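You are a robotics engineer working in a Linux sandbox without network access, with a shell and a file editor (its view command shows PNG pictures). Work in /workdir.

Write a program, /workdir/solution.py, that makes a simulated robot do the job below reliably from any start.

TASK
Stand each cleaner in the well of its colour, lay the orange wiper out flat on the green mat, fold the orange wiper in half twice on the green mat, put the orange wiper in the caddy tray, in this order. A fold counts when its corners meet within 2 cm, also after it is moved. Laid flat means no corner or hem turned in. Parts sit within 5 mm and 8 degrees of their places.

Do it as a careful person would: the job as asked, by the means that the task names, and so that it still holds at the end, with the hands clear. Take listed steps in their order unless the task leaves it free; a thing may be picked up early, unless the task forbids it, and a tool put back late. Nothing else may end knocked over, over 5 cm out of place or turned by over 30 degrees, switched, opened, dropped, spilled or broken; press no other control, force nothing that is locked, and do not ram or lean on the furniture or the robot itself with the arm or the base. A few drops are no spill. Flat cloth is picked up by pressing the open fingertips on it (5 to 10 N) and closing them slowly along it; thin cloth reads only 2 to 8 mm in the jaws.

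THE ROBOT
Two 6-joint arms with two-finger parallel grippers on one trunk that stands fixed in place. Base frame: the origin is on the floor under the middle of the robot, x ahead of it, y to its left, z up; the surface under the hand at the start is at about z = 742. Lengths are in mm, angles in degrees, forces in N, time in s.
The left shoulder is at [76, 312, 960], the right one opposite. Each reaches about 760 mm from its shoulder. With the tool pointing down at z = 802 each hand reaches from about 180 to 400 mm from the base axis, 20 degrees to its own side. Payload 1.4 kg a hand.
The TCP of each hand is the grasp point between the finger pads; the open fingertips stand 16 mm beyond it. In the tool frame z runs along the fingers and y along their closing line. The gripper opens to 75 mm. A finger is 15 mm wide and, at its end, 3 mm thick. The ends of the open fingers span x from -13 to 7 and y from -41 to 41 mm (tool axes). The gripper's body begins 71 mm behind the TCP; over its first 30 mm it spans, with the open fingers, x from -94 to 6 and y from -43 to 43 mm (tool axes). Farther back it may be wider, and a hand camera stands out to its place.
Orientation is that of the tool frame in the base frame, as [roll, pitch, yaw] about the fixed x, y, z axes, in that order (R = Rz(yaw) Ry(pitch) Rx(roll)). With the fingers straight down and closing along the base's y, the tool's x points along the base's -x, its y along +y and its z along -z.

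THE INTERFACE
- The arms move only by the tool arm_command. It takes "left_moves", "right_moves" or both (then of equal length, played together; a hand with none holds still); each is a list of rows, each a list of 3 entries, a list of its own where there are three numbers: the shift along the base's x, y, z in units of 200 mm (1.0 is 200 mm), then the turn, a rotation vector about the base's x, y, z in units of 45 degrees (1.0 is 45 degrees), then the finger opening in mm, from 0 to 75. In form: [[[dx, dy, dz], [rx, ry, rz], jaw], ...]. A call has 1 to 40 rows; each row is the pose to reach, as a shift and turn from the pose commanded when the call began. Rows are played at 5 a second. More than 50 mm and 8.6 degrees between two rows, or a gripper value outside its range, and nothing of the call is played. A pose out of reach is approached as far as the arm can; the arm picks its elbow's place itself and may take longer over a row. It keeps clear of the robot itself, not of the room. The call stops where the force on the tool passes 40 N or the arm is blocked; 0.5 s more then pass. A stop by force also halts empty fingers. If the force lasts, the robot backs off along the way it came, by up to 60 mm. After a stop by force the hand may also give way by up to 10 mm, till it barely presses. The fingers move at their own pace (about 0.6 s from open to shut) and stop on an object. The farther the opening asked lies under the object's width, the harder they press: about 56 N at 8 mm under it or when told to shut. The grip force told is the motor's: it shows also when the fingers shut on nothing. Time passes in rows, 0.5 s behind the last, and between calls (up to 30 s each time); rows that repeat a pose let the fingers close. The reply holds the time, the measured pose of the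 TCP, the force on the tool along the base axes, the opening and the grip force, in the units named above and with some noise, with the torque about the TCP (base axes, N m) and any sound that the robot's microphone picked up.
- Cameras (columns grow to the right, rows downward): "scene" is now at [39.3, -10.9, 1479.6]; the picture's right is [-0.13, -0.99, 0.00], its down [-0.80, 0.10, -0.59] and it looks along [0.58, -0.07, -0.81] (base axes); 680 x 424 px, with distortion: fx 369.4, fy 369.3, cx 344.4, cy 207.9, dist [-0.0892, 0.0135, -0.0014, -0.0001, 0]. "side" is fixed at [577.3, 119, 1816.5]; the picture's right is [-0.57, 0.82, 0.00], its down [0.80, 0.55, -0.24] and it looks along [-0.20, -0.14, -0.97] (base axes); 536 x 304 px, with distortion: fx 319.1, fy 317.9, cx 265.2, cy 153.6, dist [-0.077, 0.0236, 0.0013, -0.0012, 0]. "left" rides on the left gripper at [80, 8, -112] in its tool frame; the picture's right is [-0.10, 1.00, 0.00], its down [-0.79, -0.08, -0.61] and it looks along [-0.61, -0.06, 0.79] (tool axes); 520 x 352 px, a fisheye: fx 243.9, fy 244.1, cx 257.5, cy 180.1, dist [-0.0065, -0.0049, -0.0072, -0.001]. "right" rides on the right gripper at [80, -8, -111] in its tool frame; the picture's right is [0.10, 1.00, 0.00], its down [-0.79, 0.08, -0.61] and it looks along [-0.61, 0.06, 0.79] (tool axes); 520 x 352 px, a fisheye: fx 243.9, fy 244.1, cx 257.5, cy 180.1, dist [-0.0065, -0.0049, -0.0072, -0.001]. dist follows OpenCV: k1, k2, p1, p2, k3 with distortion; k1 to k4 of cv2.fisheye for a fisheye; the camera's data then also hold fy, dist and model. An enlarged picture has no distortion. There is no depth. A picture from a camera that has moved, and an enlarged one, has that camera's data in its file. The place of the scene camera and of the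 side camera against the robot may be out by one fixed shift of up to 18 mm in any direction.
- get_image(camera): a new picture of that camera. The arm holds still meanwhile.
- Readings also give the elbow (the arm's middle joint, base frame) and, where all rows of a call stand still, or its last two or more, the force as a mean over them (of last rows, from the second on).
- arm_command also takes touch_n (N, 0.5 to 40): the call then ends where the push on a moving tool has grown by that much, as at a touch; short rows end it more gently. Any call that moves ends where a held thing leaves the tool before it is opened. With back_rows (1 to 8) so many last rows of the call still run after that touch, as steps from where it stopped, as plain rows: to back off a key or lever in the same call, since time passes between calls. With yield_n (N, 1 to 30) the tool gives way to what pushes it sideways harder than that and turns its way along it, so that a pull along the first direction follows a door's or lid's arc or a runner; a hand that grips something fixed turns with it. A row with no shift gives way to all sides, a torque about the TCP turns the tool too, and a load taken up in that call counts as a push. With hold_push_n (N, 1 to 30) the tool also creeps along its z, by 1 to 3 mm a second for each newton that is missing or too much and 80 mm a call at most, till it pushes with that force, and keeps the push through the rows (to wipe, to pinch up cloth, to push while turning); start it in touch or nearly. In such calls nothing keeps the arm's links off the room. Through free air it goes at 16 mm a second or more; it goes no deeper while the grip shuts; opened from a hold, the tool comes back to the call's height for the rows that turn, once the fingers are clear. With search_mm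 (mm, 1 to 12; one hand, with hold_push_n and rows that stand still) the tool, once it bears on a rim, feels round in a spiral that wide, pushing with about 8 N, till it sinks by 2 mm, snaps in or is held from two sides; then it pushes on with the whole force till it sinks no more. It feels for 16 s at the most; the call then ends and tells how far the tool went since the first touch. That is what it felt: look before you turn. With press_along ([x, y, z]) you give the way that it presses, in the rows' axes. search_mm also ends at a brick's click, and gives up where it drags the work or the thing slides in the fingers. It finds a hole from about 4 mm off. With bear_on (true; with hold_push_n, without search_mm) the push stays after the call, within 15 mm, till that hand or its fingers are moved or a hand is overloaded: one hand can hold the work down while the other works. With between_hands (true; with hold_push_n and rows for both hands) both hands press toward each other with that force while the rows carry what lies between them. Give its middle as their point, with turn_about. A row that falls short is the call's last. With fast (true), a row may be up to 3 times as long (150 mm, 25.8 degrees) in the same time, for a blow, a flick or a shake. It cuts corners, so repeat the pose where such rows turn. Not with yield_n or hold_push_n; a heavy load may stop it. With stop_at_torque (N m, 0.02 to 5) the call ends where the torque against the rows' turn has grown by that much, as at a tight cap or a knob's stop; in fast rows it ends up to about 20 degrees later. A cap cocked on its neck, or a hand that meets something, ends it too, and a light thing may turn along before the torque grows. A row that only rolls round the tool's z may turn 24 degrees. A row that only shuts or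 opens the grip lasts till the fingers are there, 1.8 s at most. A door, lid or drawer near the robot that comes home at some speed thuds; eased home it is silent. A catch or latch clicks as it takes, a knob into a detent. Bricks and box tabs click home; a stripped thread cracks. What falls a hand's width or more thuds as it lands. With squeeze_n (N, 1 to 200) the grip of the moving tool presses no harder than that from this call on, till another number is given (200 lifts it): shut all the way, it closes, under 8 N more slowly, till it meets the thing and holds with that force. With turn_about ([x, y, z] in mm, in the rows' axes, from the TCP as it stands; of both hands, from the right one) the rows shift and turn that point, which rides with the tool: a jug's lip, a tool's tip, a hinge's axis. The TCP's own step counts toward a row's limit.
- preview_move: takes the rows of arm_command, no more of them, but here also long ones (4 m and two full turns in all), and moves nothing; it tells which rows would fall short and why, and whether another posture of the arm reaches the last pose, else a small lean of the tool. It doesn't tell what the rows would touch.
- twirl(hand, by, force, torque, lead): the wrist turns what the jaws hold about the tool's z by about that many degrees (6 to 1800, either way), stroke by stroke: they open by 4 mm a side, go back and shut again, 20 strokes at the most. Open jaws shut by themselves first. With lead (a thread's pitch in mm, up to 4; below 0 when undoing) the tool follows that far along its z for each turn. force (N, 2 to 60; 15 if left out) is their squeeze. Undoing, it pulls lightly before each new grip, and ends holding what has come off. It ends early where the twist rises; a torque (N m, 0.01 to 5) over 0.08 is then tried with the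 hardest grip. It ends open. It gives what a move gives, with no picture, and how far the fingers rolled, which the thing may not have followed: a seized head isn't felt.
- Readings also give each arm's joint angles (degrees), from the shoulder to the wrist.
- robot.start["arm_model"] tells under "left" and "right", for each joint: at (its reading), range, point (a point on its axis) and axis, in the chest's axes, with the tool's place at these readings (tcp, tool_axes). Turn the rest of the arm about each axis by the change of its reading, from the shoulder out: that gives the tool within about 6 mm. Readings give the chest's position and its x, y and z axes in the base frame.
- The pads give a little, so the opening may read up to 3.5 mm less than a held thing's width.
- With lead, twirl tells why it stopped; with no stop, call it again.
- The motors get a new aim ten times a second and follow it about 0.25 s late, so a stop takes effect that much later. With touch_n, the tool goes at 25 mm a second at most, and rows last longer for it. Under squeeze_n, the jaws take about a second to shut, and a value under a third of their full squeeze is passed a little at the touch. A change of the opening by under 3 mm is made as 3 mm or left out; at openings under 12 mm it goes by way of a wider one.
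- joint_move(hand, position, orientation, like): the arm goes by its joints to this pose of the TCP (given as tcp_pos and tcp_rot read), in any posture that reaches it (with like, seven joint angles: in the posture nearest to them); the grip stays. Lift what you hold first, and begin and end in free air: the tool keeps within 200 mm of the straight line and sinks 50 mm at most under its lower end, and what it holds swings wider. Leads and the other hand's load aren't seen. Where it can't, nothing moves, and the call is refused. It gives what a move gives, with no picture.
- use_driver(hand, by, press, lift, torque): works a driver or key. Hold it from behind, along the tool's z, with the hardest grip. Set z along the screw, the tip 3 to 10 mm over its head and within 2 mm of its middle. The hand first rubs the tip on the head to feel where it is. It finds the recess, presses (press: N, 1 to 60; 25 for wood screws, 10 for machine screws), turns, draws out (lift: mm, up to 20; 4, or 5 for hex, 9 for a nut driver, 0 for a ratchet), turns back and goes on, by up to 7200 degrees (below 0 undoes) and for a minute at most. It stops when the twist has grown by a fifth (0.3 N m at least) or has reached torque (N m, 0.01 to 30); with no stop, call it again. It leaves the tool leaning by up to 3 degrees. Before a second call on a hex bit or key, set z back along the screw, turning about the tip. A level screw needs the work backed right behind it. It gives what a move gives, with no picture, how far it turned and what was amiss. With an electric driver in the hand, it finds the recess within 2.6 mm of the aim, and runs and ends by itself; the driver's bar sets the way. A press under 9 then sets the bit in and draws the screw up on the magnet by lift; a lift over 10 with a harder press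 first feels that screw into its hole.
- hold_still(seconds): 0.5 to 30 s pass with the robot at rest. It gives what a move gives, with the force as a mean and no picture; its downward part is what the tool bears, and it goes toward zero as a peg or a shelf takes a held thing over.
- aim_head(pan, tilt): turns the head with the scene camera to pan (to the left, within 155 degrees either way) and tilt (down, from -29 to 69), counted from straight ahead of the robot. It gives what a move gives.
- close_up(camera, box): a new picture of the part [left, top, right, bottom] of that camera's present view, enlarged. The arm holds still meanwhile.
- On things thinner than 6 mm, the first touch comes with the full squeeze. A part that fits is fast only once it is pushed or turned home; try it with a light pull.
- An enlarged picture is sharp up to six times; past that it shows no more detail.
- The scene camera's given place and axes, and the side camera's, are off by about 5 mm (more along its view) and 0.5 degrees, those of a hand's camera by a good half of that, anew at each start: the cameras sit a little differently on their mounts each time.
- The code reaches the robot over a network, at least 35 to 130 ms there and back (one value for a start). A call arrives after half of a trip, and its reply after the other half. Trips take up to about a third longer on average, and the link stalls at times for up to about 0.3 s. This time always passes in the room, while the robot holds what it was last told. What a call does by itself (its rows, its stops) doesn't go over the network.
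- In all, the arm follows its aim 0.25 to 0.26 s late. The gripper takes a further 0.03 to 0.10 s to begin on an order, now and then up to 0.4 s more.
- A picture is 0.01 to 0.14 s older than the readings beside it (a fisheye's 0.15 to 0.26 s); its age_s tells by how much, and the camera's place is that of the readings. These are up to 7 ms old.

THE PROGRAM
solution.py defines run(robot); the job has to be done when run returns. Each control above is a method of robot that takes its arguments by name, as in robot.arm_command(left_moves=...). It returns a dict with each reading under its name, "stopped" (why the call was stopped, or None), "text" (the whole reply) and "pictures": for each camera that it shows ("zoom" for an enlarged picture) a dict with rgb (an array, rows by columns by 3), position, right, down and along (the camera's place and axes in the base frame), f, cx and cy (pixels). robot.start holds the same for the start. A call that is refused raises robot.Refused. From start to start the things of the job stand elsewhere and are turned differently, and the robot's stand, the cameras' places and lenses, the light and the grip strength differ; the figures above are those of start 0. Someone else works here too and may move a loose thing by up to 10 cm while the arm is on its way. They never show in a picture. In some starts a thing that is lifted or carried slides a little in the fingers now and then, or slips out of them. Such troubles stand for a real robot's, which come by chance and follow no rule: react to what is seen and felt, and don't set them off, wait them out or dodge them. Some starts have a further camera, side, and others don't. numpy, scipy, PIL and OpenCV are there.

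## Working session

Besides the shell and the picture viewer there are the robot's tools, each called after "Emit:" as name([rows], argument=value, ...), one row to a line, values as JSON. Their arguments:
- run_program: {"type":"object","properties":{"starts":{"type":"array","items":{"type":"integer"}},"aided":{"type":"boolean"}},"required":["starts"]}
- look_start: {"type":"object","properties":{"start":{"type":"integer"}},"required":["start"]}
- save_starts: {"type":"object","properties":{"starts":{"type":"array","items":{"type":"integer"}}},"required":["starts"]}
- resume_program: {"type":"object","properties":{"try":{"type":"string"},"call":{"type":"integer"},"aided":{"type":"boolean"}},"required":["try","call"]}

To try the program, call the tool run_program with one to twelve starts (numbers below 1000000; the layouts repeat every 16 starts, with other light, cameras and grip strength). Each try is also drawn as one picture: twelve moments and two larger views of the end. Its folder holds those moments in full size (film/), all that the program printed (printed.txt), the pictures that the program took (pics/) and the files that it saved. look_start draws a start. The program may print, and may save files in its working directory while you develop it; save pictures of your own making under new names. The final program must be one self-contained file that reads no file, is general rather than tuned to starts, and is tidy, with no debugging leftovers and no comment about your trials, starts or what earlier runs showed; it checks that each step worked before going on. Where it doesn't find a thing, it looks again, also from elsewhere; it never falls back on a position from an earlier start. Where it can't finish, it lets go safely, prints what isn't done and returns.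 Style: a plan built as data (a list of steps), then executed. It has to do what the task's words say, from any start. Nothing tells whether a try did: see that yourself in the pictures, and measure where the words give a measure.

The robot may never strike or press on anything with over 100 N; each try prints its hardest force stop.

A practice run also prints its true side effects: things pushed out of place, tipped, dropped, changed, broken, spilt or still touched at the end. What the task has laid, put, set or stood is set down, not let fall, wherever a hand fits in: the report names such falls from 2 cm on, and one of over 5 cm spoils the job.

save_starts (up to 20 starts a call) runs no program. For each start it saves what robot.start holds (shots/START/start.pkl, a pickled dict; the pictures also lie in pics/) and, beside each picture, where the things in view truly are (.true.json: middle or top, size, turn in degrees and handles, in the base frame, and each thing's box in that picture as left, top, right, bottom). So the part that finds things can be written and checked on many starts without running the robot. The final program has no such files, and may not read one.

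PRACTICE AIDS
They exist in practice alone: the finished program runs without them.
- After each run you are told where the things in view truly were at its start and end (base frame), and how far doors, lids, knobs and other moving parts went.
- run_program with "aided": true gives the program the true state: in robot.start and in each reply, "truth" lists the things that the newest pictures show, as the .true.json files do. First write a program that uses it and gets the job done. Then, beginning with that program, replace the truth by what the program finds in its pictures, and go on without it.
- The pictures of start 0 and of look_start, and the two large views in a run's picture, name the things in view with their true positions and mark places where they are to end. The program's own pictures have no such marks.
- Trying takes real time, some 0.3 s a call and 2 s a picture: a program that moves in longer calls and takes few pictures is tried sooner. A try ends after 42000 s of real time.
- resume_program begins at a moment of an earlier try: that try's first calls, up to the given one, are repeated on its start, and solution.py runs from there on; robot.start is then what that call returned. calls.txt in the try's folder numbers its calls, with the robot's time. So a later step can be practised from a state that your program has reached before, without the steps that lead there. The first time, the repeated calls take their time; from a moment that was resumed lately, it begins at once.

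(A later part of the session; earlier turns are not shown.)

```bash
cd /workdir && cat src/30_vision.py src/40_bench.py dev/devtools.py dev/setup.py dev/expI.py
```

```text
# ------------------------------------------------------------------- seeing

# Hue from, hue to and least saturation.
COLOURS = {"mat": (80, 185, 0.12), "orange": (15, 36, 0.5), "red": (-15, 15, 0.6), "blue": (195, 235, 0.45),
           "green": (105, 160, 0.48), "yellow": (35.5, 58, 0.52)}


def hsv(rgb):
    shape = rgb.shape
    return cv2.cvtColor(np.float32(rgb).reshape(-1, 1, 3) / 255, cv2.COLOR_RGB2HSV).reshape(shape)


def coloured(rgb, colour):
    low, high, saturation = COLOURS[colour]
    hue, sat, value = np.moveaxis(hsv(rgb), -1, 0)
    return (abs(wrap(hue - (low + high) / 2)) < (high - low) / 2) & (sat > saturation) & (value > 0.14)


def mask_of(picture, colour):
    smooth = cv2.GaussianBlur(np.float32(picture.rgb), (0, 0), 0.8)
    return ndimage.binary_opening(coloured(smooth, colour))


def largest(mask):
    labels, count = ndimage.label(mask)
    return labels == 1 + np.argmax(np.bincount(labels.ravel(), minlength=count + 2)[1:])


def outline(mask):
    contours = cv2.findContours(np.uint8(mask), cv2.RETR_EXTERNAL, cv2.CHAIN_APPROX_NONE)[0]
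    return max(contours, key=len)[:, 0].astype(float) if contours else np.zeros((0, 2))


def mat_border(picture):
    """Pixels on the line between the mat and the bare table."""
    border = outline(largest(mask_of(picture, "mat")))
    if len(border) < 100:
        return border[:0]
    normal = leftward(unit(np.roll(border, -3, axis=0) - np.roll(border, 3, axis=0)))
    across = border[:, None] + normal[:, None] * np.arange(-4, 4.1, 0.25)[:, None]
    rgb = sample(picture.rgb, across)
    grey = rgb.mean(axis=-1)
    dark, light = grey[:, :4].mean(axis=1), grey[:, -4:].mean(axis=1)
    good = (light > dark + 35) & (rgb[:, -1, 2] > 0.72 * light) & picture.inside(border, 5)
    share = np.clip((grey - dark[:, None]) / np.maximum(light - dark, 1)[:, None], 0, 1)
    return (border + normal * (4.125 - 0.25 * share.sum(axis=1))[:, None])[good]


def mat_misfit(origin, rays, centre, yaw):
    """By what angle, in mrad, each ray misses the border of the mat."""
    place = strike(origin, rays, MAT_Z)
    offset, axis = place - centre, toward(yaw)
    miss = np.maximum(abs(offset @ axis), abs(offset @ leftward(axis))) - MAT_SIZE / 2
    return 1000 * miss / length(at_height(place, MAT_Z) - origin)


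def robust_fit(misses, start, scales, prior=lambda x: (), weight=1.0):
    """Least squares in which misses beyond each of the scales in turn count less and less."""
    def residuals(x, scale):
        miss = misses(x)
        return vec(weight * scale * np.sign(miss) * np.sqrt(np.log1p((miss / scale) ** 2)), prior(x))

    for scale in scales:
        start = optimize.least_squares(residuals, start, args=(scale,), x_scale="jac", max_nfev=40).x
    return start


def finger_end(brightness, near):
    """The pixel place of the topmost point of the dark finger that ends near this pixel."""
    grid = near + np.stack(np.meshgrid(np.arange(-22, 22.1, 0.25), np.arange(-20, 32.1, 0.25)), axis=-1)
    patch = sample(brightness, grid)
    dark = np.percentile(patch, 6)
    finger = largest(patch < dark + 0.35 * (np.percentile(patch, 55) - dark))
    return grid[finger][:12].mean(axis=0)


# ---------------------------------------------------------------- the bench

class Bench:
    """What is known about the things on the table, and safe ways among them."""

    TILTS = [at_height(tilt * toward(way), 0) for tilt in (0, 5, 10, 15, 21, 28, 35, 42, 50, 58, 66, 75, 85)
             for way in np.arange(0, 360, 20 if tilt else 360)]
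    SWIVELS = np.outer((-70, -50, -35, -20, -10, 0, 10, 20, 35, 50, 70), UP)
    BENDS = (turn(TILTS)[:, None] @ turn(SWIVELS)).reshape(-1, 3, 3)
    BEND_COST = np.hypot(length(TILTS)[:, None], 1.3 * length(SWIVELS)).ravel()

    # Other people's things, from the middle of the mat: how far ahead and to the left, half the size, and the top.
    NEIGHBOURS = {"test box": (315, 890, (150, 400), 850), "contactor": (315, 960, (170, 400), 925),
                  "test chart": (350, 890, (110, 400), 1400), "shirts": (14, -800, (135, 405), 825)}

    def __init__(self, rig):
        self.rig = rig
        self.mat, self.mat_yaw = None, 0.0
        self.things = dict(ROBOT_BODY)

    def on_mat(self, ahead, left):
        axis = toward(self.mat_yaw)
        return self.mat + np.multiply.outer(ahead, axis) + np.multiply.outer(left, leftward(axis))

    def obstacles(self, but=()):
        return [thing for name, thing in self.things.items() if name not in but]

    def cheapest(self, poses, cost, opening, walls=(), gap=12.0):
        """Of an array of poses, the one of least cost that leaves a gap to everything, or None."""
        body = gripper_points(opening)
        order = np.argsort(cost)[:np.isfinite(cost).sum()]
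        for part in np.split(order, np.arange(8, len(order), 64)):
            some = Pose(poses.pos[part], poses.rot[part])
            clear = np.minimum(clearance(some, body, [*self.obstacles(), *walls]),
                               clearance(some, body[body[:, 2] < -35], [TABLE]))
            if np.any(clear > gap):
                return Pose(*(field[np.argmax(clear > gap)] for field in some))
        return None

    def aloft(self, hand, tip, rot, room=9.0, walls=(), opening=20, after=None):
        """A pose with the fingertips at a point, turned from rot, and from the pose before, as little as can be."""
        poses = tip_pose(tip, self.BENDS @ rot)
        cost = self.BEND_COST + 15 * np.maximum(room - self.rig.arms[hand].room(poses), 0)
        if after is not None:
            cost = cost + 0.7 * length(turn_between(after.rot, poses.rot))
        cost[cost > cost.min() + 120] = np.inf
        pose = (self.cheapest(poses, cost, opening, walls) or self.cheapest(poses, cost, opening, walls, gap=4)
                or self.cheapest(poses, cost, opening, gap=4))
        if pose is None:
            raise Trouble(f"the {hand} hand has no room at {np.round(tip)}")
        return pose

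    def risk(self, poses, body, but):
        """How little room each of an array of poses leaves to the things on the table."""
        return np.maximum(28 - clearance(poses, body, self.obstacles(but)), 0) ** 2

    def way_up(self, hand, pose, height, body, but):
        """The pose at a height to which a straight way from this pose is the safest, and its risk."""
        arm, rise = self.rig.arms[hand], height - tip_of(pose)[2]
        if rise <= 0:
            return pose, 0.0
        shifts = at_height([back * toward(arm.bearing(pose.pos) + 180 + swerve) for swerve in (0, -45, 45)
                            for back in (0, 30, 60, 100, 140, 190, 240, -40, -80)], rise)
        ways = Pose(pose.pos + shifts[:, None] * np.linspace(0.125, 1, 8)[:, None], pose.rot)
        reached = arm.room(ways).min(axis=1) > min(arm.room(pose), 5) - 1
        if not reached.any():
            return self.aloft(hand, at_height(tip_of(pose), height), pose.rot, 4), 300.0
        risk = (self.risk(Pose(ways.pos[reached], pose.rot), body, but).sum(axis=1)
                + 0.3 * length(shifts[reached, :2]))
        return shifted(pose, shifts[reached][np.argmin(risk)]), risk.min()

    def route(self, hand, goal, load=(), but=()):
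        """Waypoints that lead up, across and down to the goal, clear of everything."""
        arm, now = self.rig.arms[hand], self.rig.pose(hand)
        body = np.vstack([gripper_points(60), *load])
        best = np.inf, None
        for height in range(820, 1011, 20):
            (first, up), (last, down) = (self.way_up(hand, pose, height, body, but) for pose in (now, goal))
            for draw in (0, 35, 70, 115, 170):
                across = arm.swing_to(first, last, draw)
                way = stacked(across[:-1])
                lacks = np.maximum([30 - clearance(way, body, [TABLE]), 5 * (3 - arm.room(way))], 0) ** 2
                risk = 2 * (self.risk(way, body, but).sum() + lacks.sum()) + up + down + height - 820 + draw / 2
                if risk < best[0]:
                    best = risk, [first] + across + [goal]
                if best[0] <= height - 800 + draw / 2:
                    break
            if best[0] <= height - 800:
                break
        return best[1]

    def travel(self, goals, jaws=None):
        self.rig.move({hand: self.route(hand, goal) for hand, goal in goals.items()}, jaws=jaws)

    def park(self, *hands):
        """Raise the hands and draw them aside, out of the scene camera's way."""
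        self.travel({hand: Pose(vec(300, 490 * SIDE[hand], 960), tool(0, 0)) for hand in hands})

    def find_mat(self):
        """Turn the head to the mat, find its place and level the scene camera on it."""
        rig = self.rig
        picture = Picture(rig.lenses["scene"])
        for pan in (None, 0, -35, 35):
            if pan is not None:
                rig.call("aim_head", pan=pan, tilt=58)
                picture = rig.look("scene")
            border = mat_border(picture)
            if len(border) > 100:
                break
        else:
            raise Trouble("the green mat is not to be seen")
        rough = np.median(picture.places(border, MAT_Z), axis=0)
        rig.call("aim_head", pan=float(heading(rough + [100, 100])), tilt=58)
        picture = rig.look("scene")
        rays = picture.rays(mat_border(picture))
        centre, _, yaw = cv2.minAreaRect(np.float32(strike(picture.pos, rays, MAT_Z)))

        def misses(x):
            return mat_misfit(picture.pos + UP * x[3], rays @ turn(vec(x[4:], 0)).T, x[:2], x[2])

        x = robust_fit(misses, vec(centre, wrap(yaw, 90), 0, 0, 0), (20, 1.5), lambda x: vec(x[3] / 30, x[4:] * 3))
        if np.median(abs(misses(x))) > 1.5:
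            raise Trouble("the green mat does not have the outline it should")
        self.mat, self.mat_yaw = x[:2], x[2]
        rig.scene_error = Pose(UP * x[3], turn(vec(x[4:], 0)))
        for name, (ahead, left, half, top) in self.NEIGHBOURS.items():
            self.things[name] = Block(self.on_mat(ahead, left), self.mat_yaw, half, TABLE_Z, top)

    def true_arm(self, hand):
        """Find how far a hand lies from its readings, by its camera's views of the mat and of its own fingers."""
        rig, arm, views, brightness = self.rig, self.rig.arms[hand], [], 0
        for swerve, lean, height in ((55, 25, 930), (35, -5, 990), (5, 32, 935), (-10, 0, 930),
                                     (-35, 25, 990), (-60, 0, 950)):
            azimuth = arm.bearing(self.mat) + swerve * SIDE[hand]
            back = min((height - 640) * np.tan(np.radians(lean + 24)) - 90, 160)
            spot = self.mat - back * toward(azimuth)
            spot[0] = np.clip(spot[0], 270 + lean, 450)
            self.travel({hand: self.aloft(hand, at_height(spot, height), tool(azimuth, lean))}, {hand: 75})
            picture = Picture(rig.call("get_image", camera=hand)["pictures"][hand])
            brightness = np.maximum(brightness, picture.rgb.max(axis=-1))
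            border = mat_border(picture)[::3]
            if len(border) > 40:
                views.append((rig.reading(hand), rig.mount(hand, picture), picture.rays(border) @ picture.rot))
        if len(views) < 3:
            raise Trouble(f"the {hand} hand's camera does not show the mat")
        picture.pos, picture.rot = mount = rig.mount(hand, picture)
        ends = np.array([vec(5, side * (rig.width(hand) / 2 + 2.5), 16) for side in (-1, 1)])
        seen = np.array([finger_end(brightness, near) for near in picture.pixels(ends)])
        KEEP('calib_' + hand, dict(views=views, brightness=brightness, picture=picture.__dict__, ends=ends, seen=seen, mat=self.mat, yaw=self.mat_yaw))

        def misses(x):
            arm.errors = Arm.USUAL_ERRORS + x * Arm.ERROR_SPREAD
            cameras = [(arm.camera(read, mount), rays) for read, mount, rays in views]
            return vec(*[mat_misfit(eye.pos, rays @ eye.rot.T, self.mat, self.mat_yaw) for eye, rays in cameras])

        def prior(x):
            errors = x * Arm.ERROR_SPREAD
            picture.pos, picture.rot = mount.pos + errors[14:], turn(errors[11:14]) @ mount.rot
            return vec(x, (picture.pixels(ends) - seen).ravel() / 0.7)

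        x = robust_fit(misses, np.zeros(len(Arm.ERROR_SPREAD)), (60, 15, 4), prior, weight=1 / 12)
        LOG(hand, len(views), 'errors', x, np.median(abs(misses(x))))
        if np.median(abs(misses(x))) > 4:
            raise Trouble(f"the {hand} hand's pictures do not agree with its readings")
        self.park(hand)


# ================================================================ DEV ONLY
import pickle as _pickle, time as _time, os as _os
from PIL import Image as _Image
np.set_printoptions(precision=1, suppress=True, linewidth=200)
_DEV = dict(n=0, rig=None, t0=_time.time(), pics=0)
def LOG(*a):
    rig = _DEV['rig']
    with open('dev.log', 'a') as f:
        print(f"[{_DEV['n']} t{rig.state['t']:.0f}]" if rig else '', *[round(float(x), 1) if isinstance(x, (float, np.floating)) else x for x in a], file=f)
def TRUTH(name):
    return _DEV.setdefault('truth', {}).get(name)
def CLOTH(tag=''):
    t = TRUTH('orange wiper')
    if t: LOG(tag, 'CLOTH', np.array(t['own_corners']).astype(int).tolist(), 'top', t['top_z'], 'open', str(t['lies_open']))
    return t
def HAND(h, tag=''):
    rig = _DEV['rig']; s = rig.state
    LOG(tag, h, 'tip', rig.tip(h), 'az', heading(-leftward(rig.pose(h).rot[:2, 1])), 'lean', np.degrees(np.arcsin(-rig.pose(h).rot[2, 0])), 'F', s[h + '_ft_force'], 'w', s[h + '_width'], s[h + '_gripper_force'])
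def SHOT(pic, tag, marks=(), lines=(), extra=None):
    _os.makedirs('my', exist_ok=True); _DEV['pics'] += 1
    name = f"my/{_DEV['pics']:03d}_{tag}"
    im = np.ascontiguousarray(pic.rgb.copy())
    for l in lines:
        cv2.polylines(im, [np.int32(pic.pixels(l).round())], False, (0, 255, 255), 1)
    for m in marks:
        cv2.drawMarker(im, tuple(int(v) for v in pic.pixels(np.asarray(m, float)).round()), (0, 0, 255), cv2.MARKER_CROSS, 9, 1)
    _Image.fromarray(im).save(name + '.jpg', quality=88)
    rig = _DEV['rig']
    _pickle.dump(dict(pic={k: v for k, v in pic.__dict__.items() if k != 'rgb'}, png=cv2.imencode('.png', pic.rgb)[1], truth=dict(_DEV.get('truth', {})), n=_DEV['n'],
                      poses={h: tuple(rig.pose(h)) for h in HANDS}, widths={h: rig.width(h) for h in HANDS}, extra=_plain(extra)), open(name + '.pkl', 'wb'))
def SEEN(w, picture, tag, border):
    t = TRUTH('orange wiper'); m = TRUTH('green mat')
    d = vec(w.bench.mat - m['top'][:2], 0) if m else 0
    SHOT(picture, tag, marks=[vec(c) + d for c in t['own_corners']] if t else [], extra=dict(border=border, mat=w.bench.mat, yaw=w.bench.mat_yaw))
    if t: LOG(tag, 'corners', (np.array(t['own_corners']) + d).round().astype(int).tolist(), 'top', t['top_z'], 'open', str(t['lies_open']), 'area', str(round(cv2.contourArea(np.float32(border)) / 9e4, 2)))
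def _plain(x):
    if isinstance(x, dict): return {k: _plain(v) for k, v in x.items()}
    if isinstance(x, (list, tuple)): return [_plain(v) for v in x]
    if isinstance(x, Picture): return _plain(x.__dict__)
    return x
def KEEP(name, data): _pickle.dump(_plain(data), open(name + '.pkl', 'wb'))
START = int(_os.getcwd().split('start')[-1].split('_')[0]) if 'start' in _os.getcwd() else 0
_call = Rig.call
def _devcall(self, control, **k):
    _DEV['rig'] = self
    for t in self.state.get('truth', []): _DEV.setdefault('truth', {})[t['name']] = t
    r = _call(self, control, **k); _DEV['n'] += 1
    for t in r.get('truth', []): _DEV.setdefault('truth', {})[t['name']] = t
    if r.get('stopped'): LOG('  stop:', r['stopped'][:150])
    known = ('t:', 'left_', 'right_', 'left joints allow', 'right joints allow', 'chest', 'head pan', 'taken', 'stopped')
    odd = [l for l in r['text'].split('\n') if l and not l.startswith(known) and 'it has an f' not in l]
    if odd: LOG('  text:', ' | '.join(odd)[:300])
    return r
Rig.call = _devcall
def MARK(spots):
    import glob
    f = sorted(glob.glob('my/*.pkl'))[-1]; d = _pickle.load(open(f, 'rb')); d['extra']['spots'] = [np.array(s) for s in spots]; _pickle.dump(d, open(f, 'wb'))
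def ERR(bench, cleaner, rod):
    t = TRUTH(cleaner.name); m = TRUTH('green mat')
    if not (t and m and rod): return ''
    return f"err {rod.top + rod.axis * cleaner.height / 2 - t['centre'] - vec(bench.mat - m['top'][:2], 0)} tilt {t['tilt']}"

def setup(robot):
    rig = Rig(robot); bench = Bench(rig); w = Wiper(bench)
    if 'green mat' not in _DEV.get('truth', {}):
        for t in robot.start.get('truth', []): _DEV.setdefault('truth', {})[t['name']] = t
    bench.park(*HANDS); bench.find_mat(); LOG('mat', bench.mat, bench.mat_yaw, rig.scene_error.pos, TRUTH('green mat')['top'])
    d = bench.mat - TRUTH('green mat')['top'][:2]
    bench.things.update(caddy=Block(bench.on_mat(-35, 325), 0, (131, 100), 740, 778), pen=Post(bench.on_mat(65, 250), 10, 854), shirt=Post(bench.on_mat(14, -521), 125, 820))
    for n in ('contact cleaner can', 'alcohol bottle', 'swab tube', 'grease pen'):
        t = TRUTH(n)
        if t: bench.things[n] = Post(vec(t['centre'][:2]) + d, t['size'][0] / 2, t['foot_top_z'][1])
    for h in HANDS: bench.true_arm(h)
    save(rig, bench)
    return rig, bench, w

def save(rig, bench):
    _pickle.dump(dict(errors={h: rig.arms[h].errors for h in HANDS}, scene=tuple(rig.scene_error), mat=bench.mat, yaw=bench.mat_yaw, things={k: (type(v).__name__, tuple(v)) for k, v in bench.things.items()}, truth=_DEV['truth']), open('state.pkl', 'wb'))

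def restore(robot, folder):
    rig = Rig(robot); bench = Bench(rig); w = Wiper(bench); s = _pickle.load(open(folder + '/state.pkl', 'rb'))
    for h in HANDS: rig.arms[h].errors = s['errors'][h]
    rig.scene_error = Pose(*s['scene']); bench.mat, bench.mat_yaw = s['mat'], s['yaw']; _DEV['truth'] = s['truth']; _DEV['rig'] = rig
    bench.things = {k: globals()[n](*v) for k, (n, v) in s['things'].items()}
    return rig, bench, w

def run(robot):
    try: run2(robot)
    except Trouble as e:
        LOG('TROUBLE', e)
        for h in HANDS: HAND(h, 'end')
    except Exception:
        import traceback; LOG('CRASH', traceback.format_exc()); print('CRASH')

def run2(robot):
    rig = Rig(robot); bench = Bench(rig); caddy = Caddy(bench)
    bench.park(*HANDS); bench.find_mat(); LOG('mat', bench.mat, bench.mat_yaw, rig.scene_error.pos, TRUTH('green mat')['top'])
    LOG('unseen', caddy.survey(), 'row', caddy.row.middle - vec(bench.mat, 0), caddy.row.yaw)
    for h in HANDS: bench.true_arm(h)
    for attempt in range(7):
        unseen = caddy.survey()
        LOG('unseen', [c.colour for c in unseen], 'seated', [c.colour for c in caddy.seated])
        for c in unseen: caddy.rods.pop(c, None); caddy.seated.discard(c)
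        if len(caddy.seated) + len(unseen) == 4: break
        t = caddy.choose()
        try:
            caddy.move(t)
        except Trouble as e:
            LOG('TROUBLE', e); HAND(t.hand); SHOT(rig.look('scene'), 'trouble'); SHOT(rig.look(t.hand), 'trouble')
        bench.park(t.hand)
    save(rig, bench)
```

```bash
cd /workdir && head -90 runs/017_start1/dev.log | cut -c1-200
```

```text
[3 t4] mat [ 369.7 -244. ] 0.2 [0.  0.  3.6] [360.0, -245.0, 742.0]
[5 t4]   closer red 98.7
[5 t4] survey red [628.2 -43.  865. ] err [-0.5  1.   0.5] tilt 0
[6 t4]   closer blue 98.0
[6 t4] survey blue [642.4  83.9 840. ] err [-1.3  0.9  0. ] tilt 0
[7 t4]   closer green 96.2
[7 t4] survey green [ 636.3 -134.   830. ] err [-0.5  0.   0. ] tilt 0
[8 t4]   closer yellow 98.9
[8 t4] survey yellow [494.2 129.3 850. ] err [-1.5  0.3  0. ] tilt 0
[8 t4] unseen [] row [ 62.6 327.2 778. ] 0.2
[20 t19] left 6 errors [ 0.5  0.2 -0.2  0.  -0.9  0.5  2.1  1.4 -0.3  0.1  0.1 -1.8 -0.6 -0.5  1.1  0.9 -0.1] 1.0
[34 t37] right 6 errors [ 0.1 -0.1  0.2  0.4  0.1 -1.7  2.5 -0.5  0.   0.3  0.1  0.2 -1.5  0.2  0.6  0.6 -0.6] 0.8
[36 t41] survey red [628.2 -43.  865. ] err [-0.5  1.   0.5] tilt 0
[36 t41] survey blue [642.4  83.9 840. ] err [-1.3  0.9  0. ] tilt 0
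[36 t41] survey green [ 636.3 -134.   830. ] err [-0.5  0.   0. ] tilt 0
[36 t41] survey yellow [494.2 129.3 850. ] err [-1.5  0.3  0. ] tilt 0
[36 t41] unseen [] seated []
[36 t41] order blue l c17 lean40 az-40/-30 | red l c21 lean46 az-30/-70 | green r c26 lean28 az20/90 | yellow l c16 lean4 az-20/-120 |
[40 t51]   before [-3.3  4.6  1.5] 98.7
[42 t54]   at grip [646.   82.7 797.8] left tip [645.3  82.2 798.9] az -40.3 lean 39.9 F [-3.3, 0.4, 0.5] w 54.0 0.1
[43 t57]   gripped left tip [646.2  81.9 799. ] az -40.3 lean 40.3 F [4.0, -1.0, 3.6] w 35.1 55.6
[47 t63]   rings [-0.9  3.   2.2] err [-6.5  4.7  3.1] tilt 1
[49 t64]      fit [ 1.9  0.4 -1.3] [-2.2  1.8 -0.3] -0.4 98.0
[49 t64]    foot [ 0.5  0.2 13.6] 
[51 t65]      fit [-0.9 -0.2  0.3] [-1.8  2.1  0. ] -0.3 99.1
[51 t65]    foot [0.4 0.9 6.7] 
[53 t67]      fit [ 0.2 -1.6 -0.2] [-1.9  1.7 -0.4] -0.3 94.8
[53 t67]    foot [-0.5  1.8  4.3] 
[54 t68]    FOOT [ 1.4 -0.4  3.2]
[55 t70]    lower 0.3 [-1.7, 1.5, 3.4]
[56 t70]      fit [-1.4  0.2 -0. ] [-5.   1.9  2.4] -0.3 96.6
[56 t70]    foot [11.2 -5.4  0.1] resting
[58 t71]      fit [1.5 0.7 1.5] [-0.3  0.  -0.4] 0.1 98.8
[58 t71]    foot [-5.1  2.3  5. ] 
[60 t73]      fit [-0.3 -0.  -0.7] [ 0.  -0.2 -0.1] 0.1 99.9
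[60 t73]    foot [-2.8  0.9  7.6] 
[62 t74]      fit [ 0.5  0.7 -0.2] [-0.  -0.  -0.1] 0.0 99.3
[62 t74]    foot [-0.2 -1.2  5.1] 
[63 t76]    FOOT [0.  0.2 2.8]
[64 t77]    lower 17.1 [-0.5, -0.2, 0.4]
[65 t80]    lower 19.4 [-4.8, 1.5, 9.4]
[66 t82]    lower -0.1 [-5.4, 2.5, 9.3]
[66 t82]    END [  2.1  -0.7 -33.7] attempts 2
[70 t88] survey red [628.2 -43.  865. ] err [-0.5  1.   0.5] tilt 0
[71 t88]   closer blue 96.0
[71 t88] survey blue [433.4  95.3 844. ] err [-1.3  1.3 -1. ] tilt 0
[71 t88] survey green [ 636.3 -134.   830. ] err [-0.5  0.   0. ] tilt 0
[71 t88] survey yellow [494.2 129.3 850. ] err [-1.5  0.3  0. ] tilt 0
[71 t88] unseen [] seated ['blue']
[71 t88] order red l c21 lean46 az-30/-70 | green r c26 lean28 az20/90 | yellow l c17 lean4 az-20/-120 |
[75 t97]   before [-1.5  2.6  0.8] 98.9
[81 t104]   at grip [635.4 -45.5 814.1] left tip [634.6 -46.  813.9] az -30.0 lean 45.9 F [0.8, -0.2, 0.5] w 61.9 0.0
[82 t107]   gripped left tip [634.6 -45.4 813.9] az -30.0 lean 46.0 F [3.1, -2.1, 2.4] w 42.8 57.0
[86 t114]   rings [0.5 2.  1. ] err [-2.1  2.3  0.7] tilt 1
[88 t116]      fit [ 0.4  0.2 -1. ] [-0.5  1.3 -0.4] -0.0 76.0
[88 t116]    foot [ 1.  -1.5 13.4] 
[90 t117]      fit [-0.3  0.1  0.7] [ 1.   1.2 -1.6] 0.3 82.5
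[90 t117]    foot [-0.5  1.2  7.6] 
[92 t118]      fit [-0.3 -0.   0.4] [ 0.4  1.2 -1.1] 0.2 74.8
[92 t118]    foot [0.1 0.4 4.4] 
[93 t120]    FOOT [0.2 0.7 1.1]
[94 t122]    lower 14.2 [-0.7, 0.4, -0.9]
[95 t124]    lower 19.7 [-2.7, 2.8, 9.9]
[96 t126]    lower -0.3 [-1.7, 2.0, 8.5]
[96 t126]    END [  2.   -2.1 -32.5] attempts 1
[101 t132]   closer red 99.0
[101 t132] survey red [434.9 148.7 869. ] err [-0.8  1.7 -0.5] tilt 0
[101 t132] survey blue [433.4  95.3 844. ] err [-2.3  1.3 -1. ] tilt 0
[101 t132] survey green [ 636.3 -134.   830. ] err [-0.5  0.   0. ] tilt 0
[101 t132] survey yellow [494.2 129.3 850. ] err [-1.5  0.3  0. ] tilt 0
[101 t132] unseen [] seated ['red', 'blue']
[101 t132] order green r c26 lean28 az20/90 | yellow l c17 lean4 az-20/-120 |
[105 t141]   before [-3.8  1.2  2.1] 94.0
[107 t143]   at grip [ 638.6 -130.6  793.2] right tip [ 639.6 -130.1  793.9] az 20.1 lean 28.4 F [-0.4, -0.9, 0.3] w 48.1 0.1
[108 t146]   gripped right tip [ 639.2 -130.1  793.1] az 20.1 lean 28.2 F [2.4, 0.4, 0.5] w 29.0 58.6
[112 t152]   rings [-2.5 -0.2  3.9] err [-2.6 -0.8  3.3] tilt 1
[114 t153]      fit [-1.2  2.  -2.3] [-0.1  0.  -2.6] 0.2 99.8
[114 t153]    foot [ 1.3 -1.7 16.4] 
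[116 t155]      fit [-0.3  0.2  0.3] [ 0.2  0.1 -3.4] 0.3 100.0
[116 t155]    foot [ 1.2 -0.6  8.5] 
[118 t156]      fit [ 0.  -0.4  0.4] [-0.2 -0.1 -2.6] 0.1 100.0
[118 t156]    foot [-0.3  0.9  3. ] 
[119 t158]    FOOT [1.2 0.2 2.8]
[120 t159]    lower 0.1 [0.9, -0.3, 4.1]
[121 t159]      fit [ 1.1 -1.7  0.5] [-3.2  0.4 -0.4] 0.5 100.0
[121 t159]    foot [-0.3  4.6  0.1] resting
[123 t161]      fit [ 1.1 -1.   1.5] [ 0.5 -0.3  0.3] 0.3 100.0
[123 t161]    foot [-3.1  0.8  4. ] 
[125 t162]      fit [ 0.   0.6 -0.5] [ 0.3 -0.2  0. ] 0.5 99.3
[125 t162]    foot [ 0.4 -1.5  8.3] 
```

```bash
cd /workdir && sed -n 90,260p runs/017_start1/dev.log | grep -v " fit \| survey " | cut -c1-160
```

```text
[125 t162]    foot [ 0.4 -1.5  8.3] 
[127 t163]    foot [ 0.3 -2.   7.5] 
[128 t165]    FOOT [0.5 0.2 3.1]
[129 t166]    lower 10.2 [0.0, 0.0, 2.2]
[130 t166]    foot [-0.2 -1.  -0.5] resting
[132 t168]    foot [ 1.5 -2.8  2.3] 
[134 t169]    foot [0.1 0.2 7. ] 
[136 t170]    foot [ 0.3 -0.1  8.1] 
[137 t172]    FOOT [-0.  -1.3  4.7]
[138 t174]    lower 0.5 [2.0, 1.3, 4.6]
[139 t174]    foot [-0.   3.2  0.2] resting
[141 t175]    foot [-2.2 -0.3  5. ] 
[143 t176]    foot [ 0.8 -0.8 10.1] 
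[145 t178]    foot [ 0.3 -1.2  7.9] 
[146 t179]    FOOT [-0.9 -0.8  2.2]
[147 t181]    lower 11.2 [-0.5, -0.4, 0.7]
[148 t181]    foot [ 0.3 -0.3 -0.3] resting
[150 t182]    foot [-0.3  2.   2.7] 
[152 t184]    foot [-0.8  0.5  8.7] 
[154 t185]    foot [-0.8  1.4  6.1] 
[155 t186]    FOOT [-0.1  0.5  3.8]
[156 t188]    lower 10.2 [-0.9, -0.3, 1.4]
[157 t188]    foot unseen
[159 t190]    foot unseen
[161 t191]    foot [ 0.9 -1.7  9.8] 
[163 t192]    foot [ 0.5 -0.9  9.1] 
[164 t194]    FOOT [-0.4 -0.4  2.9]
[165 t195]    lower 12.1 [0.2, 0.4, 0.9]
[166 t198]    lower 13.4 [-1.6, -2.6, 4.8]
[167 t200]    lower 0.5 [-4.1, -3.2, 8.5]
[168 t202]    lower 0.3 [-2.4, -3.6, 10.5]
[168 t202]    END [ -0.6  -0.2 -23.3] attempts 6
[173 t208]   closer green 96.2
[173 t208] unseen [] seated ['green', 'red', 'blue']
[173 t208] order yellow l c17 lean4 az-20/-120 |
[177 t215]   before [ 2.1  3.  -1.1] 98.0
[180 t218]   at grip [497.2 132.  802. ] left tip [497.9 132.1 801.8] az -19.8 lean 3.9 F [-4.8, 1.6, 0.5] w 38.0 0.1
[181 t221]   gripped left tip [497.4 131.9 800.6] az -20.1 lean 3.9 F [-0.3, 0.2, 1.6] w 19.1 58.5
[186 t230]   rings [-0.5  0.5  7.2] err [-2.8  0.1 -0.3] tilt 0
[188 t231]    foot [ 1.3  0.6 15.2] 
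[190 t233]    foot [0.  1.4 7.2] 
[192 t235]    foot [-0.3 -0.1  5. ] 
[193 t236]    FOOT [-0.5  0.5 -0.9]
[194 t238]    lower 6.5 [0.6, -0.5, -0.1]
[195 t238]    foot [-3.  -0.7 -0. ] resting
[197 t240]    foot [ 5.   0.6 14.3] 
[199 t242]    foot unseen
[201 t243]    foot [-2.9 -0.9  7. ] 
[202 t244]    FOOT [-1.2  0.4  2.3]
[203 t246]    lower 6.2 [0.3, 0.2, 1.5]
[204 t246]    foot [ 0.6  0.6 -0.1] resting
[206 t248]    foot [1.9 1.2 2.4] 
[208 t249]    foot [1.9 2.7 7.3] 
[210 t251]    foot [1.6 2.2 5.4] 
[211 t252]    FOOT [1.1 1.7 3.5]
[212 t254]    lower 6.8 [0.8, 0.4, -0.4]
[213 t254]    foot [ 0.4  0.2 -0. ] resting
[215 t255]    foot unseen
[217 t257]    foot [ 0.9  0.9 10.1] 
[219 t258]    foot [ 0.5 -0.4  8.7] 
[220 t259]    FOOT [1.4 1.6 7.3]
[221 t261]    lower -1.9 [3.2, -1.5, 5.9]
[222 t261]    foot [-1.1 -3.5  0.1] resting
[224 t263]    foot [-3.6 -3.2 15.3] 
[226 t264]    foot [-1.7 -0.3  7.7] 
[228 t266]    foot [-1.7 -0.5  6.8] 
[229 t267]    FOOT [-1.4  0.2  6.2]
[230 t269]    lower -1.2 [-2.3, 0.8, 4.1]
[231 t269]    foot [-2.7 -2.8  0.2] resting
[233 t271]    foot [ 2.6  0.8 12.9] 
[235 t272]    foot [0.8 1.9 8.2] 
[237 t273]    foot [1.4 1.3 5.3] 
[238 t275]    FOOT [0.3 0.6 3.1]
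[239 t276]    lower 8.3 [0.4, -0.1, 1.3]
[240 t276]    foot [ 0.6  0.8 -0.1] resting
[242 t278]    foot [1.3 2.4 5.3] 
[244 t279]    foot [0.9 0.8 5.9] 
[246 t281]    foot [-1.1 -1.8  9. ] 
[247 t282]    FOOT [-0.6 -0.1  7. ]
[248 t284]    lower -0.3 [-3.9, 3.7, 3.1]
[249 t284]    foot [-3.7 -4.2  0.1] resting
[251 t286]    foot [-0.2  0.4 10.7] 
[253 t287]    foot [-1.1  1.8  6. ] 
[255 t288]    foot [ 2.7 -1.   9.8] 
[256 t290]    FOOT [ 1.6 -0.5  6.2]
[257 t291]    lower -0.2 [-2.0, 2.5, 4.9]
[258 t291]    foot [ 0.2 -2.4  0.1] resting
[262 t302]    lower 9.5 [-0.2, -0.1, 1.0]
[264 t304] TROUBLE the grease pen does not go into its well
[264 t304]  left tip [491.  130.3 877.2] az -20.1 lean 3.8 F [0.0, 0.1, -1.8] w 27.9 0.1
[268 t308] unseen [] seated ['green', 'red', 'blue']
[268 t308] order yellow l c17 lean4 az-20/-120 |
[272 t314]   before [ 0.5  1.4 -1.1] 97.8
[274 t317]   at grip [495.6 130.3 802. ] left tip [495.3 130.  800.8] az -19.9 lean 4.2 F [-0.5, -0.7, 2.2] w 38.0 0.0
[275 t319]   gripped left tip [495.6 129.9 800.6] az -19.8 lean 4.0 F [1.7, -0.7, 1.5] w 19.1 58.0
[280 t328]   rings [-0.4  0.2  7.2] err [-3.2 -0.4 -0.8] tilt 0
[282 t330]    foot [ 1.9  0.8 15.2] 
[284 t331]    foot [-1.6 -0.4 -2.2] 
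[286 t333]    foot [ 0.5  0.9 10.9] 
[287 t334]    FOOT [ 0.5 -0.2  5.1]
[288 t336]    lower 7.3 [-0.1, 0.3, -0.1]
[289 t336]    foot [ 0.8  0.  -0. ] resting
[291 t338]    foot [0.4 0.4 6.9] 
[293 t339]    foot [ 0.3 -2.2  9. ] 
[295 t340]    foot [-2.9 -0.6  2.6] 
[296 t342]    FOOT [-0.9 -0.3  2.3]
[297 t344]    lower 6.0 [-1.0, 2.1, 0.3]
[298 t344]    foot [ 0.5  0.4 -0.1] resting
```

```bash
cd /workdir && for s in 1 2 3 4 5 6 7 9 10 13 14 15; do echo "== $s"; grep -E "order|END|TROUBLE" runs/017_start$s/dev.log | cut -c1-110 | awk '/order/{printf "\n  %s %s %s %s %s: ", $4,$5,$6,$7,$8; next}{$1="";$2=""; printf "%s", $0}' | head -7; echo; done
```

```text
== 1

  blue l c17 lean40 az-40/-30:   END [ 2.1 -0.7 -33.7] attempts 2
  red l c21 lean46 az-30/-70:   END [ 2. -2.1 -32.5] attempts 1
  green r c26 lean28 az20/90:   END [ -0.6 -0.2 -23.3] attempts 6
  yellow l c17 lean4 az-20/-120:   TROUBLE the grease pen does not go into its well
  yellow l c17 lean4 az-20/-120:   TROUBLE the grease pen does not go into its well
  yellow l c17 lean4 az-20/-120:   TROUBLE the grease pen does not go into its well

== 2

  blue r c15 lean34 az10/40:   END [ -0.8 -0.1 -33.4] attempts 3
  green r c29 lean40 az30/80:   END [ 0. 0.3 -33.6] attempts 2
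  yellow r c29 lean40 az20/90:   END [ -0.4 1.4 -34.2] attempts 2
  red l c18 lean34 az-30/-70:   TROUBLE the contact cleaner can does not go into its well
  red l c17 lean34 az-30/-70:   TROUBLE the contact cleaner can does not go into its well
  red l c17 lean34 az-30/-70:   TROUBLE the contact cleaner can does not go into its well

== 3

  yellow l c12 lean16 az70/-20:   TROUBLE the grease pen does not go into its well
  yellow l c12 lean4 az80/-130:   TROUBLE the grease pen does not go into its well
  yellow l c13 lean4 az80/-130:   TROUBLE the grease pen does not go into its well
  yellow l c14 lean28 az-90/-30:   END [ -0.3 -0. -32.2] attempts 3
  green l c16 lean4 az-20/60:   TROUBLE the swab tube does not go into its well
  green l c16 lean4 az-20/60:   TROUBLE the swab tube does not go into its well

== 4

  yellow l c5 lean10 az-10/-30:   TROUBLE the grease pen does not go into its well
  yellow l c5 lean10 az-10/-30:   TROUBLE the grease pen does not go into its well
  yellow l c5 lean10 az-10/-30:   TROUBLE the grease pen does not go into its well
  yellow l c5 lean10 az-10/-30:   TROUBLE the grease pen does not go into its well
  yellow l c5 lean10 az-10/-30:   TROUBLE the grease pen does not go into its well
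  yellow l c5 lean10 az-10/-30:   TROUBLE the grease pen does not go into its well

== 5

  yellow l c14 lean34 az-10/-30:   END [ 0.3 -0.4 -31.9] attempts 1
  green l c21 lean4 az70/60:   TROUBLE the swab tube does not go into its well
  green l c31 lean28 az10/-70:   TROUBLE the swab tube is not where it was
  blue l c17 lean40 az-10/-10:   TROUBLE a move ended early: stopped in row 10 (left hand): the held thing left the tool; the comman
  red l c17 lean40 az-30/0:   END [ 5.8 0.4 -31.1] attempts 1
== 6

  green l c13 lean4 az-50/-20:   TROUBLE the swab tube does not go into its well
  blue l c14 lean28 az-30/-20:   TROUBLE the alcohol bottle does not go into its well
  blue l c15 lean34 az0/-20:   END [ 4.5 -0.9 -25.4] attempts 2
  red l c12 lean22 az-10/-80:   TROUBLE the contact cleaner can does not go into its well
  red l c12 lean22 az-10/-80:   TROUBLE the contact cleaner can does not go into its well
  red l c10 lean16 az-10/-90:   TROUBLE the contact cleaner can does not go into its well

== 7

  yellow l c5 lean10 az-10/-30:   TROUBLE the grease pen does not go into its well
  yellow l c5 lean10 az-10/-30:   TROUBLE the grease pen does not go into its well
  yellow l c5 lean10 az-10/-30:   TROUBLE the grease pen does not go into its well
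  yellow l c5 lean10 az-10/-30:   TROUBLE the grease pen does not go into its well
  yellow l c5 lean10 az-10/-30:   TROUBLE the grease pen does not go into its well
  yellow l c5 lean10 az-10/-30:   TROUBLE the grease pen does not go into its well

== 9

  yellow l c15 lean34 az-30/-30:   END [ 0.8 -0.8 -32.2] attempts 3
  green l c26 lean22 az-30/-90:   TROUBLE the swab tube does not go into its well
  green l c27 lean28 az-20/-90:   END [ -1.5 -1.4 -21. ] attempts 6
  blue l c14 lean22 az20/-90:   TROUBLE the alcohol bottle does not go into its well
  blue l c14 lean22 az20/-90:   TROUBLE the alcohol bottle does not go into its well
  blue l c14 lean22 az20/-90:   TROUBLE the alcohol bottle does not go into its well

== 10

  yellow l c5 lean4 az-70/-30:   TROUBLE the grease pen does not go into its well
  yellow l c5 lean4 az-70/-30:   TROUBLE the grease pen does not go into its well
  yellow l c5 lean4 az-70/-30:   TROUBLE the grease pen does not go into its well
  yellow l c5 lean4 az-70/-30:   TROUBLE the grease pen does not go into its well
  yellow l c2 lean4 az-10/-30:   TROUBLE the grease pen does not go into its well
  yellow l c2 lean4 az-10/-30:   TROUBLE the grease pen does not go into its well

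== 13

  yellow l c2 lean4 az-10/-30:   TROUBLE the grease pen does not go into its well
  yellow l c2 lean4 az-10/-30:   TROUBLE the grease pen does not go into its well
  yellow l c2 lean4 az-10/-30:   TROUBLE the grease pen does not go into its well
  yellow l c2 lean4 az-10/-30:   TROUBLE the grease pen does not go into its well
  yellow l c2 lean4 az-10/-30:   TROUBLE the grease pen does not go into its well
  yellow l c2 lean4 az-10/-30:   TROUBLE the grease pen does not go into its well

== 14

  yellow l c4 lean10 az0/-20:   TROUBLE the grease pen does not go into its well
  yellow l c4 lean10 az0/-20:   TROUBLE the grease pen does not go into its well
  yellow l c4 lean10 az0/-20:   TROUBLE the grease pen does not go into its well
  yellow l c4 lean10 az0/-20:   TROUBLE the grease pen does not go into its well
  yellow l c4 lean10 az0/-20:   TROUBLE the grease pen does not go into its well
  yellow l c4 lean10 az0/-20:   TROUBLE the grease pen does not go into its well

== 15

  yellow l c7 lean16 az-10/-30:   TROUBLE the grease pen does not go into its well
  yellow l c7 lean16 az-10/-30:   TROUBLE the grease pen does not go into its well
  yellow l c7 lean16 az-10/-30:   TROUBLE the grease pen does not go into its well
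  yellow l c7 lean16 az-10/-30:   TROUBLE the grease pen does not go into its well
  yellow l c7 lean16 az-10/-30:   TROUBLE the grease pen does not go into its well
  yellow l c7 lean16 az-10/-30:   TROUBLE the grease pen does not go into its well
```

```bash
cd /workdir && cat > dev/pushes.py <<'EOF'
import re,sys,glob,numpy as np
run=sys.argv[1]
rows=[]
for f in sorted(glob.glob(f'runs/{run}_start*/dev.log')):
    s=f.split('start')[1].split('/')[0]; col=None; foot=None; k=0; L=open(f).read().split('\n')
    for i,l in enumerate(L):
        if ' order ' in l: p=l.split(); col=p[3]; lean=p[6]; k=0
        if 'FOOT' in l:
            foot=np.array(l.split('[')[2].rstrip('] ').split(),float); k+=1
            m=re.search(r'lower (\S+) \[(.*)\]',L[i+1])
            if not m: continue
            sank=float(m.group(1)); F=np.array(m.group(2).split(','),float)
            rest=None
            for l2 in L[i+2:i+4]:
                if 'resting' in l2: rest=np.array(l2.split('[')[2].split(']')[0].split(),float)
            rows.append((s,col,lean,k,foot,sank,F,rest))
import collections
first=[r for r in rows if r[3]==1]
print('first pushes',len(first))
for r in first: print(r[0],r[1],r[2],r[4],r[5],r[6],r[7])
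a=np.array([(r[5],r[6][2],r[4][2]) for r in rows])
print(len(rows))
h,e=np.histogram(a[:,0],np.arange(-4,22,1)); print(list(zip(e,h)))
for c in ('red','blue','green','yellow'):
    b=[r for r in rows if r[1]==c]; print(c,len(b),np.mean([r[5]>4.5 and r[6][2]<2.6 for r in b]))
EOF
python dev/pushes.py 017
```

```text
first pushes 80
1 blue lean40 [ 1.4 -0.4  3.2] 0.3 [-1.7  1.5  3.4] [11.2 -5.4  0.1]
1 red lean46 [0.2 0.7 1.1] 14.2 [-0.7  0.4 -0.9] None
1 green lean28 [1.2 0.2 2.8] 0.1 [ 0.9 -0.3  4.1] [-0.3  4.6  0.1]
1 yellow lean4 [-0.5  0.5 -0.9] 6.5 [ 0.6 -0.5 -0.1] [-3.  -0.7 -0. ]
1 yellow lean4 [ 0.5 -0.2  5.1] 7.3 [-0.1  0.3 -0.1] [ 0.8  0.  -0. ]
1 yellow lean4 [ 0.1 -0.1  1.9] 6.6 [ 2.2 -1.4  0. ] [ 0.4  1.4 -0. ]
1 yellow lean4 [0.1 0.1 3.7] 6.1 [ 1.  -1.3 -0.2] [0.8 0.2 0. ]
10 yellow lean4 [0.1 0.8 2.5] 6.7 [ 1.6 -1.8  0.2] [-1.1  0.5 -0. ]
10 yellow lean4 [ 0.3 -0.2  2.9] 6.4 [-0.3 -0.3  1.2] [-0.   1.1 -0. ]
10 yellow lean4 [0.4 0.7 3.3] 6.3 [ 0.3 -0.5  1.6] [-0.4  1.6 -0. ]
10 yellow lean4 [-0.7 -0.1  0.6] 6.6 [ 0.9 -0.4  0.6] None
10 yellow lean4 [ 0.3 -0.3  2.6] 6.2 [0.4 0.3 0.3] [ 0.9  1.2 -0. ]
10 yellow lean4 [ 1.8 -1.   3.7] 5.8 [ 2.  -1.5  1. ] [ 2.2 -0.2  0. ]
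10 yellow lean4 [0.2 0.1 4.6] 6.3 [ 0.3 -0.6  0.6] [ 0.3  0.3 -0. ]
13 yellow lean4 [ 1.7 -1.4  2.7] 6.5 [-0.9 -0.4  0.1] [-0.3  1.1 -0. ]
13 yellow lean4 [ 0.9 -0.2  1.8] 5.7 [-1.6  2.3 -0.2] [-0.5  1.  -0. ]
13 yellow lean4 [0.6 0.6 0.3] 5.4 [ 0.7 -0.7  0.3] None
13 yellow lean4 [0.7 0.4 2.7] 5.7 [ 1.  -1.1  0.8] [ 0.3  1.9 -0. ]
13 yellow lean4 [-0.9  0.8  2.5] 7.5 [-1.5  1.1  1.1] [-0.9  1.6 -0. ]
13 yellow lean4 [1.2 0.1 3.4] 5.3 [-0.3 -0.1  0.8] [ 2.8 -0.3 -0. ]
13 yellow lean4 [ 1.  -0.6  1.9] 6.1 [ 1.4 -0.6  0.7] [-0.1  1.1 -0. ]
14 yellow lean10 [-1.   0.3  1.8] 7.0 [-0.1  0.3  0.5] None
14 yellow lean10 [-0.9  0.5  0.6] 5.4 [ 0.7 -1.   0.2] None
14 yellow lean10 [-0.6 -0.4  2.5] 7.9 [-3.5  1.   0.1] [-1.7  1.5 -0. ]
14 yellow lean10 [-1.3 -0.4  2.3] 6.6 [1.4 0.1 0.9] [-2.9  0.2 -0. ]
14 yellow lean10 [ 0.3 -0.5  2.5] 7.4 [0.1 0.4 0.7] None
14 yellow lean10 [ 0.3 -0.2  2. ] 7.4 [-2.   0.2  1.1] [-1.3  1.6 -0. ]
14 yellow lean10 [0.6 0.2 2. ] 2.9 [1.2 0.1 4.4] [-1.7  2.5 -0. ]
15 yellow lean16 [-1.3  0.4 -0.6] 4.6 [0.6 0.4 0.1] None
15 yellow lean16 [0.4 0.1 4. ] 8.8 [ 2.  -0.7  0.7] [-1.6  0.7 -0. ]
15 yellow lean16 [ 1.1 -0.6  1.6] 6.9 [-0.9 -0.3  1.5] [-1.6  0.3 -0. ]
15 yellow lean16 [ 0.9 -0.7  2.6] 7.9 [-3.1  0.9  0.3] [-1.3  1.3 -0. ]
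15 yellow lean16 [ 0.1 -0.7  3.6] 8.3 [-3.8  1.6  0. ] None
15 yellow lean16 [-2.1  0.4  2.7] 5.3 [-0.9  0.   0. ] None
15 yellow lean16 [-0.3  0.1  3.1] 7.3 [-1.2  0.3  0.1] None
2 blue lean34 [0.7 0.2 4.9] 2.7 [1.6 1.7 4.7] [8.2 6.2 0.1]
2 green lean40 [2.1 1.8 3.4] 0.5 [ 1.  -0.4  5.1] [3.4 8.  0.1]
2 yellow lean40 [1.5 1.7 5. ] 0.3 [-3.4 -1.8  4.7] [1.6 7.8 0.1]
2 red lean34 [0.2 1.2 2. ] 9.6 [-0.5  1.  -0.2] [0.1 0.2 0. ]
2 red lean34 [ 0.1 -0.6  3. ] 0.1 [0.6 0.5 2.4] [ 1.1 -3.8  0. ]
2 red lean34 [1.  0.4 3.1] 8.5 [ 0.1  0.2 -0.4] [ 0.3  0.  -0. ]
2 red lean34 [1.8 1.  3.4] 8.2 [-0.2  0.5 -0.6] [ 0.5  0.9 -0. ]
3 yellow lean16 [-0.5  0.3  2.6] 7.9 [-0.1  0.7  1.4] None
3 yellow lean4 [ 1.1 -0.3  3.1] 7.1 [-0.2 -0.2  1.8] [ 2.1  0.8 -0. ]
3 yellow lean4 [-0.6  1.2  0.5] 5.0 [-0.2  0.4  0.8] [-0.1  0.8 -0. ]
3 yellow lean28 [ 0.1 -0.7  2.4] 9.0 [ 0.3 -1.1  0.5] None
3 green lean4 [0.5 0.2 3.4] 7.4 [-2.9  0.9 -0.5] [-0.3 -1.1 -0. ]
3 green lean4 [0.7 0.4 1. ] 6.1 [0.3 0.  1.1] [-0.2 -1.6 -0. ]
3 green lean4 [-0.3  0.3  1.8] 6.7 [-0.1 -0.5  0.6] [-1.  -0.7 -0. ]
4 yellow lean10 [ 0.7 -0.6  3.8] 7.6 [ 1.  -1.3 -0.3] [-0.9  0.7 -0. ]
4 yellow lean10 [ 0.3 -0.4  1.5] 6.5 [ 0.7 -1.   1. ] None
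4 yellow lean10 [ 1.1 -0.4  2. ] 6.7 [-0.6 -0.3  1.9] [-1.   0.5 -0. ]
4 yellow lean10 [-1.3  1.   1. ] 5.9 [0.2 0.  0. ] None
4 yellow lean10 [-0.6  0.   2.3] 6.8 [ 1.3 -0.7  0.8] None
4 yellow lean10 [0.9 0.1 3.6] 7.8 [-0.8  1.4  0.5] [-1.   1.4 -0. ]
4 yellow lean10 [-0.5  0.1  1.8] 4.9 [-0.8 -0.5  0.6] [-0.3 -0.1 -0. ]
5 yellow lean34 [ 0.6 -0.2  2.5] 14.5 [-0.8 -0.2  1.1] None
5 green lean4 [-0.3 -0.1  2.9] 8.8 [-4.4  0.4 -0.7] [-1.2 -1.1 -0. ]
5 red lean40 [0.3 0.6 3.5] 14.7 [-0.9  0.2 -0.2] None
6 green lean4 [-1.2  0.   2.9] 6.4 [0.7 0.5 0.9] [-0.8  0.3 -0. ]
6 blue lean28 [0.9 0.5 2.8] 8.2 [-0.8  0.5  0.6] [-0.8  0.1 -0. ]
6 blue lean34 [-0.3  0.3  1.6] 11.3 [-0.3 -0.1  0.7] [-1.6  0.9  0. ]
6 red lean22 [0.8 0.7 3.2] 7.5 [-0.5  0.1 -0.5] [ 1.2  0.6 -0. ]
6 red lean22 [-0.2 -0.4  2.9] 8.0 [-3.5  0.2 -1.5] [ 0.4 -0.7 -0. ]
6 red lean16 [1.1 0.4 2.8] 6.6 [ 0.3 -0.4 -1.1] [ 0.6  0.4 -0. ]
6 red lean16 [ 0.5 -0.6  3.4] 6.5 [-0.6 -0.7  0.2] [-0.2  0.5 -0. ]
7 yellow lean10 [ 1.5 -0.9  4.7] 6.8 [ 0.1 -0.4  0.1] [ 0.3 -1.2 -0. ]
7 yellow lean10 [0.7 0.1 2.4] 4.2 [-0.3  0.3  0.3] [ 1.6 -0.6 -0. ]
7 yellow lean10 [-0.6  0.1  2.1] 6.4 [ 1.4 -0.6  0.8] None
7 yellow lean10 [-1.3 -0.5  1.6] 7.6 [-1.5  0.2  1.8] None
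7 yellow lean10 [-0.7 -0.5  2.4] 7.0 [-0.3  0.3  1.9] [-1.8 -1.2 -0. ]
7 yellow lean10 [0.8 0.6 3.7] 5.5 [-0.2  0.1  0.8] [ 1.2 -0.3 -0. ]
7 yellow lean10 [-0.1  0.6  2.6] 5.7 [ 1.4 -0.7  0.6] [-0.8  0.7 -0. ]
9 yellow lean34 [-1.4  1.   2.2] 11.1 [ 0.4 -0.3  0.8] None
9 green lean22 [-1.3  0.3  4.4] 1.1 [-2.2  0.7  4.1] [-1.3 -3.2  0. ]
9 green lean28 [-0.6 -0.3  1.2] 10.0 [0.4 0.9 0.9] [-0.1  2.9 -0.1]
9 blue lean22 [0.2 0.4 2. ] 8.0 [0.8 0.1 0.9] [-1.1  2.3 -0. ]
9 blue lean22 [ 2.4 -0.8  4.1] 2.6 [ 0.8 -0.5  4.9] [ 2.4 -1.   0. ]
9 blue lean22 [-0.1 -1.3  1.4] 1.7 [0.4 0.2 4.4] [-0.3 -1.4 -0. ]
9 blue lean22 [0.5 0.1 3.7] 2.5 [ 1.6 -0.1  4. ] [ 0.4 -1.3  0. ]
576
[(np.int64(-4), np.int64(0)), (np.int64(-3), np.int64(0)), (np.int64(-2), np.int64(4)), (np.int64(-1), np.int64(56)), (np.int64(0), np.int64(59)), (np.int64(1), np.int64(19)), (np.int64(2), np.int64(12)), (np.int64(3), np.int64(9)), (np.int64(4), np.int64(11)), (np.int64(5), np.int64(63)), (np.int64(6), np.int64(122)), (np.int64(7), np.int64(131)), (np.int64(8), np.int64(44)), (np.int64(9), np.int64(18)), (np.int64(10), np.int64(11)), (np.int64(11), np.int64(5)), (np.int64(12), np.int64(2)), (np.int64(13), np.int64(3)), (np.int64(14), np.int64(3)), (np.int64(15), np.int64(0)), (np.int64(16), np.int64(2)), (np.int64(17), np.int64(2)), (np.int64(18), np.int64(0)), (np.int64(19), np.int64(0)), (np.int64(20), np.int64(0))]
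red 66 0.6818181818181818
blue 47 0.48936170212765956
green 62 0.6935483870967742
yellow 401 0.743142144638404
```

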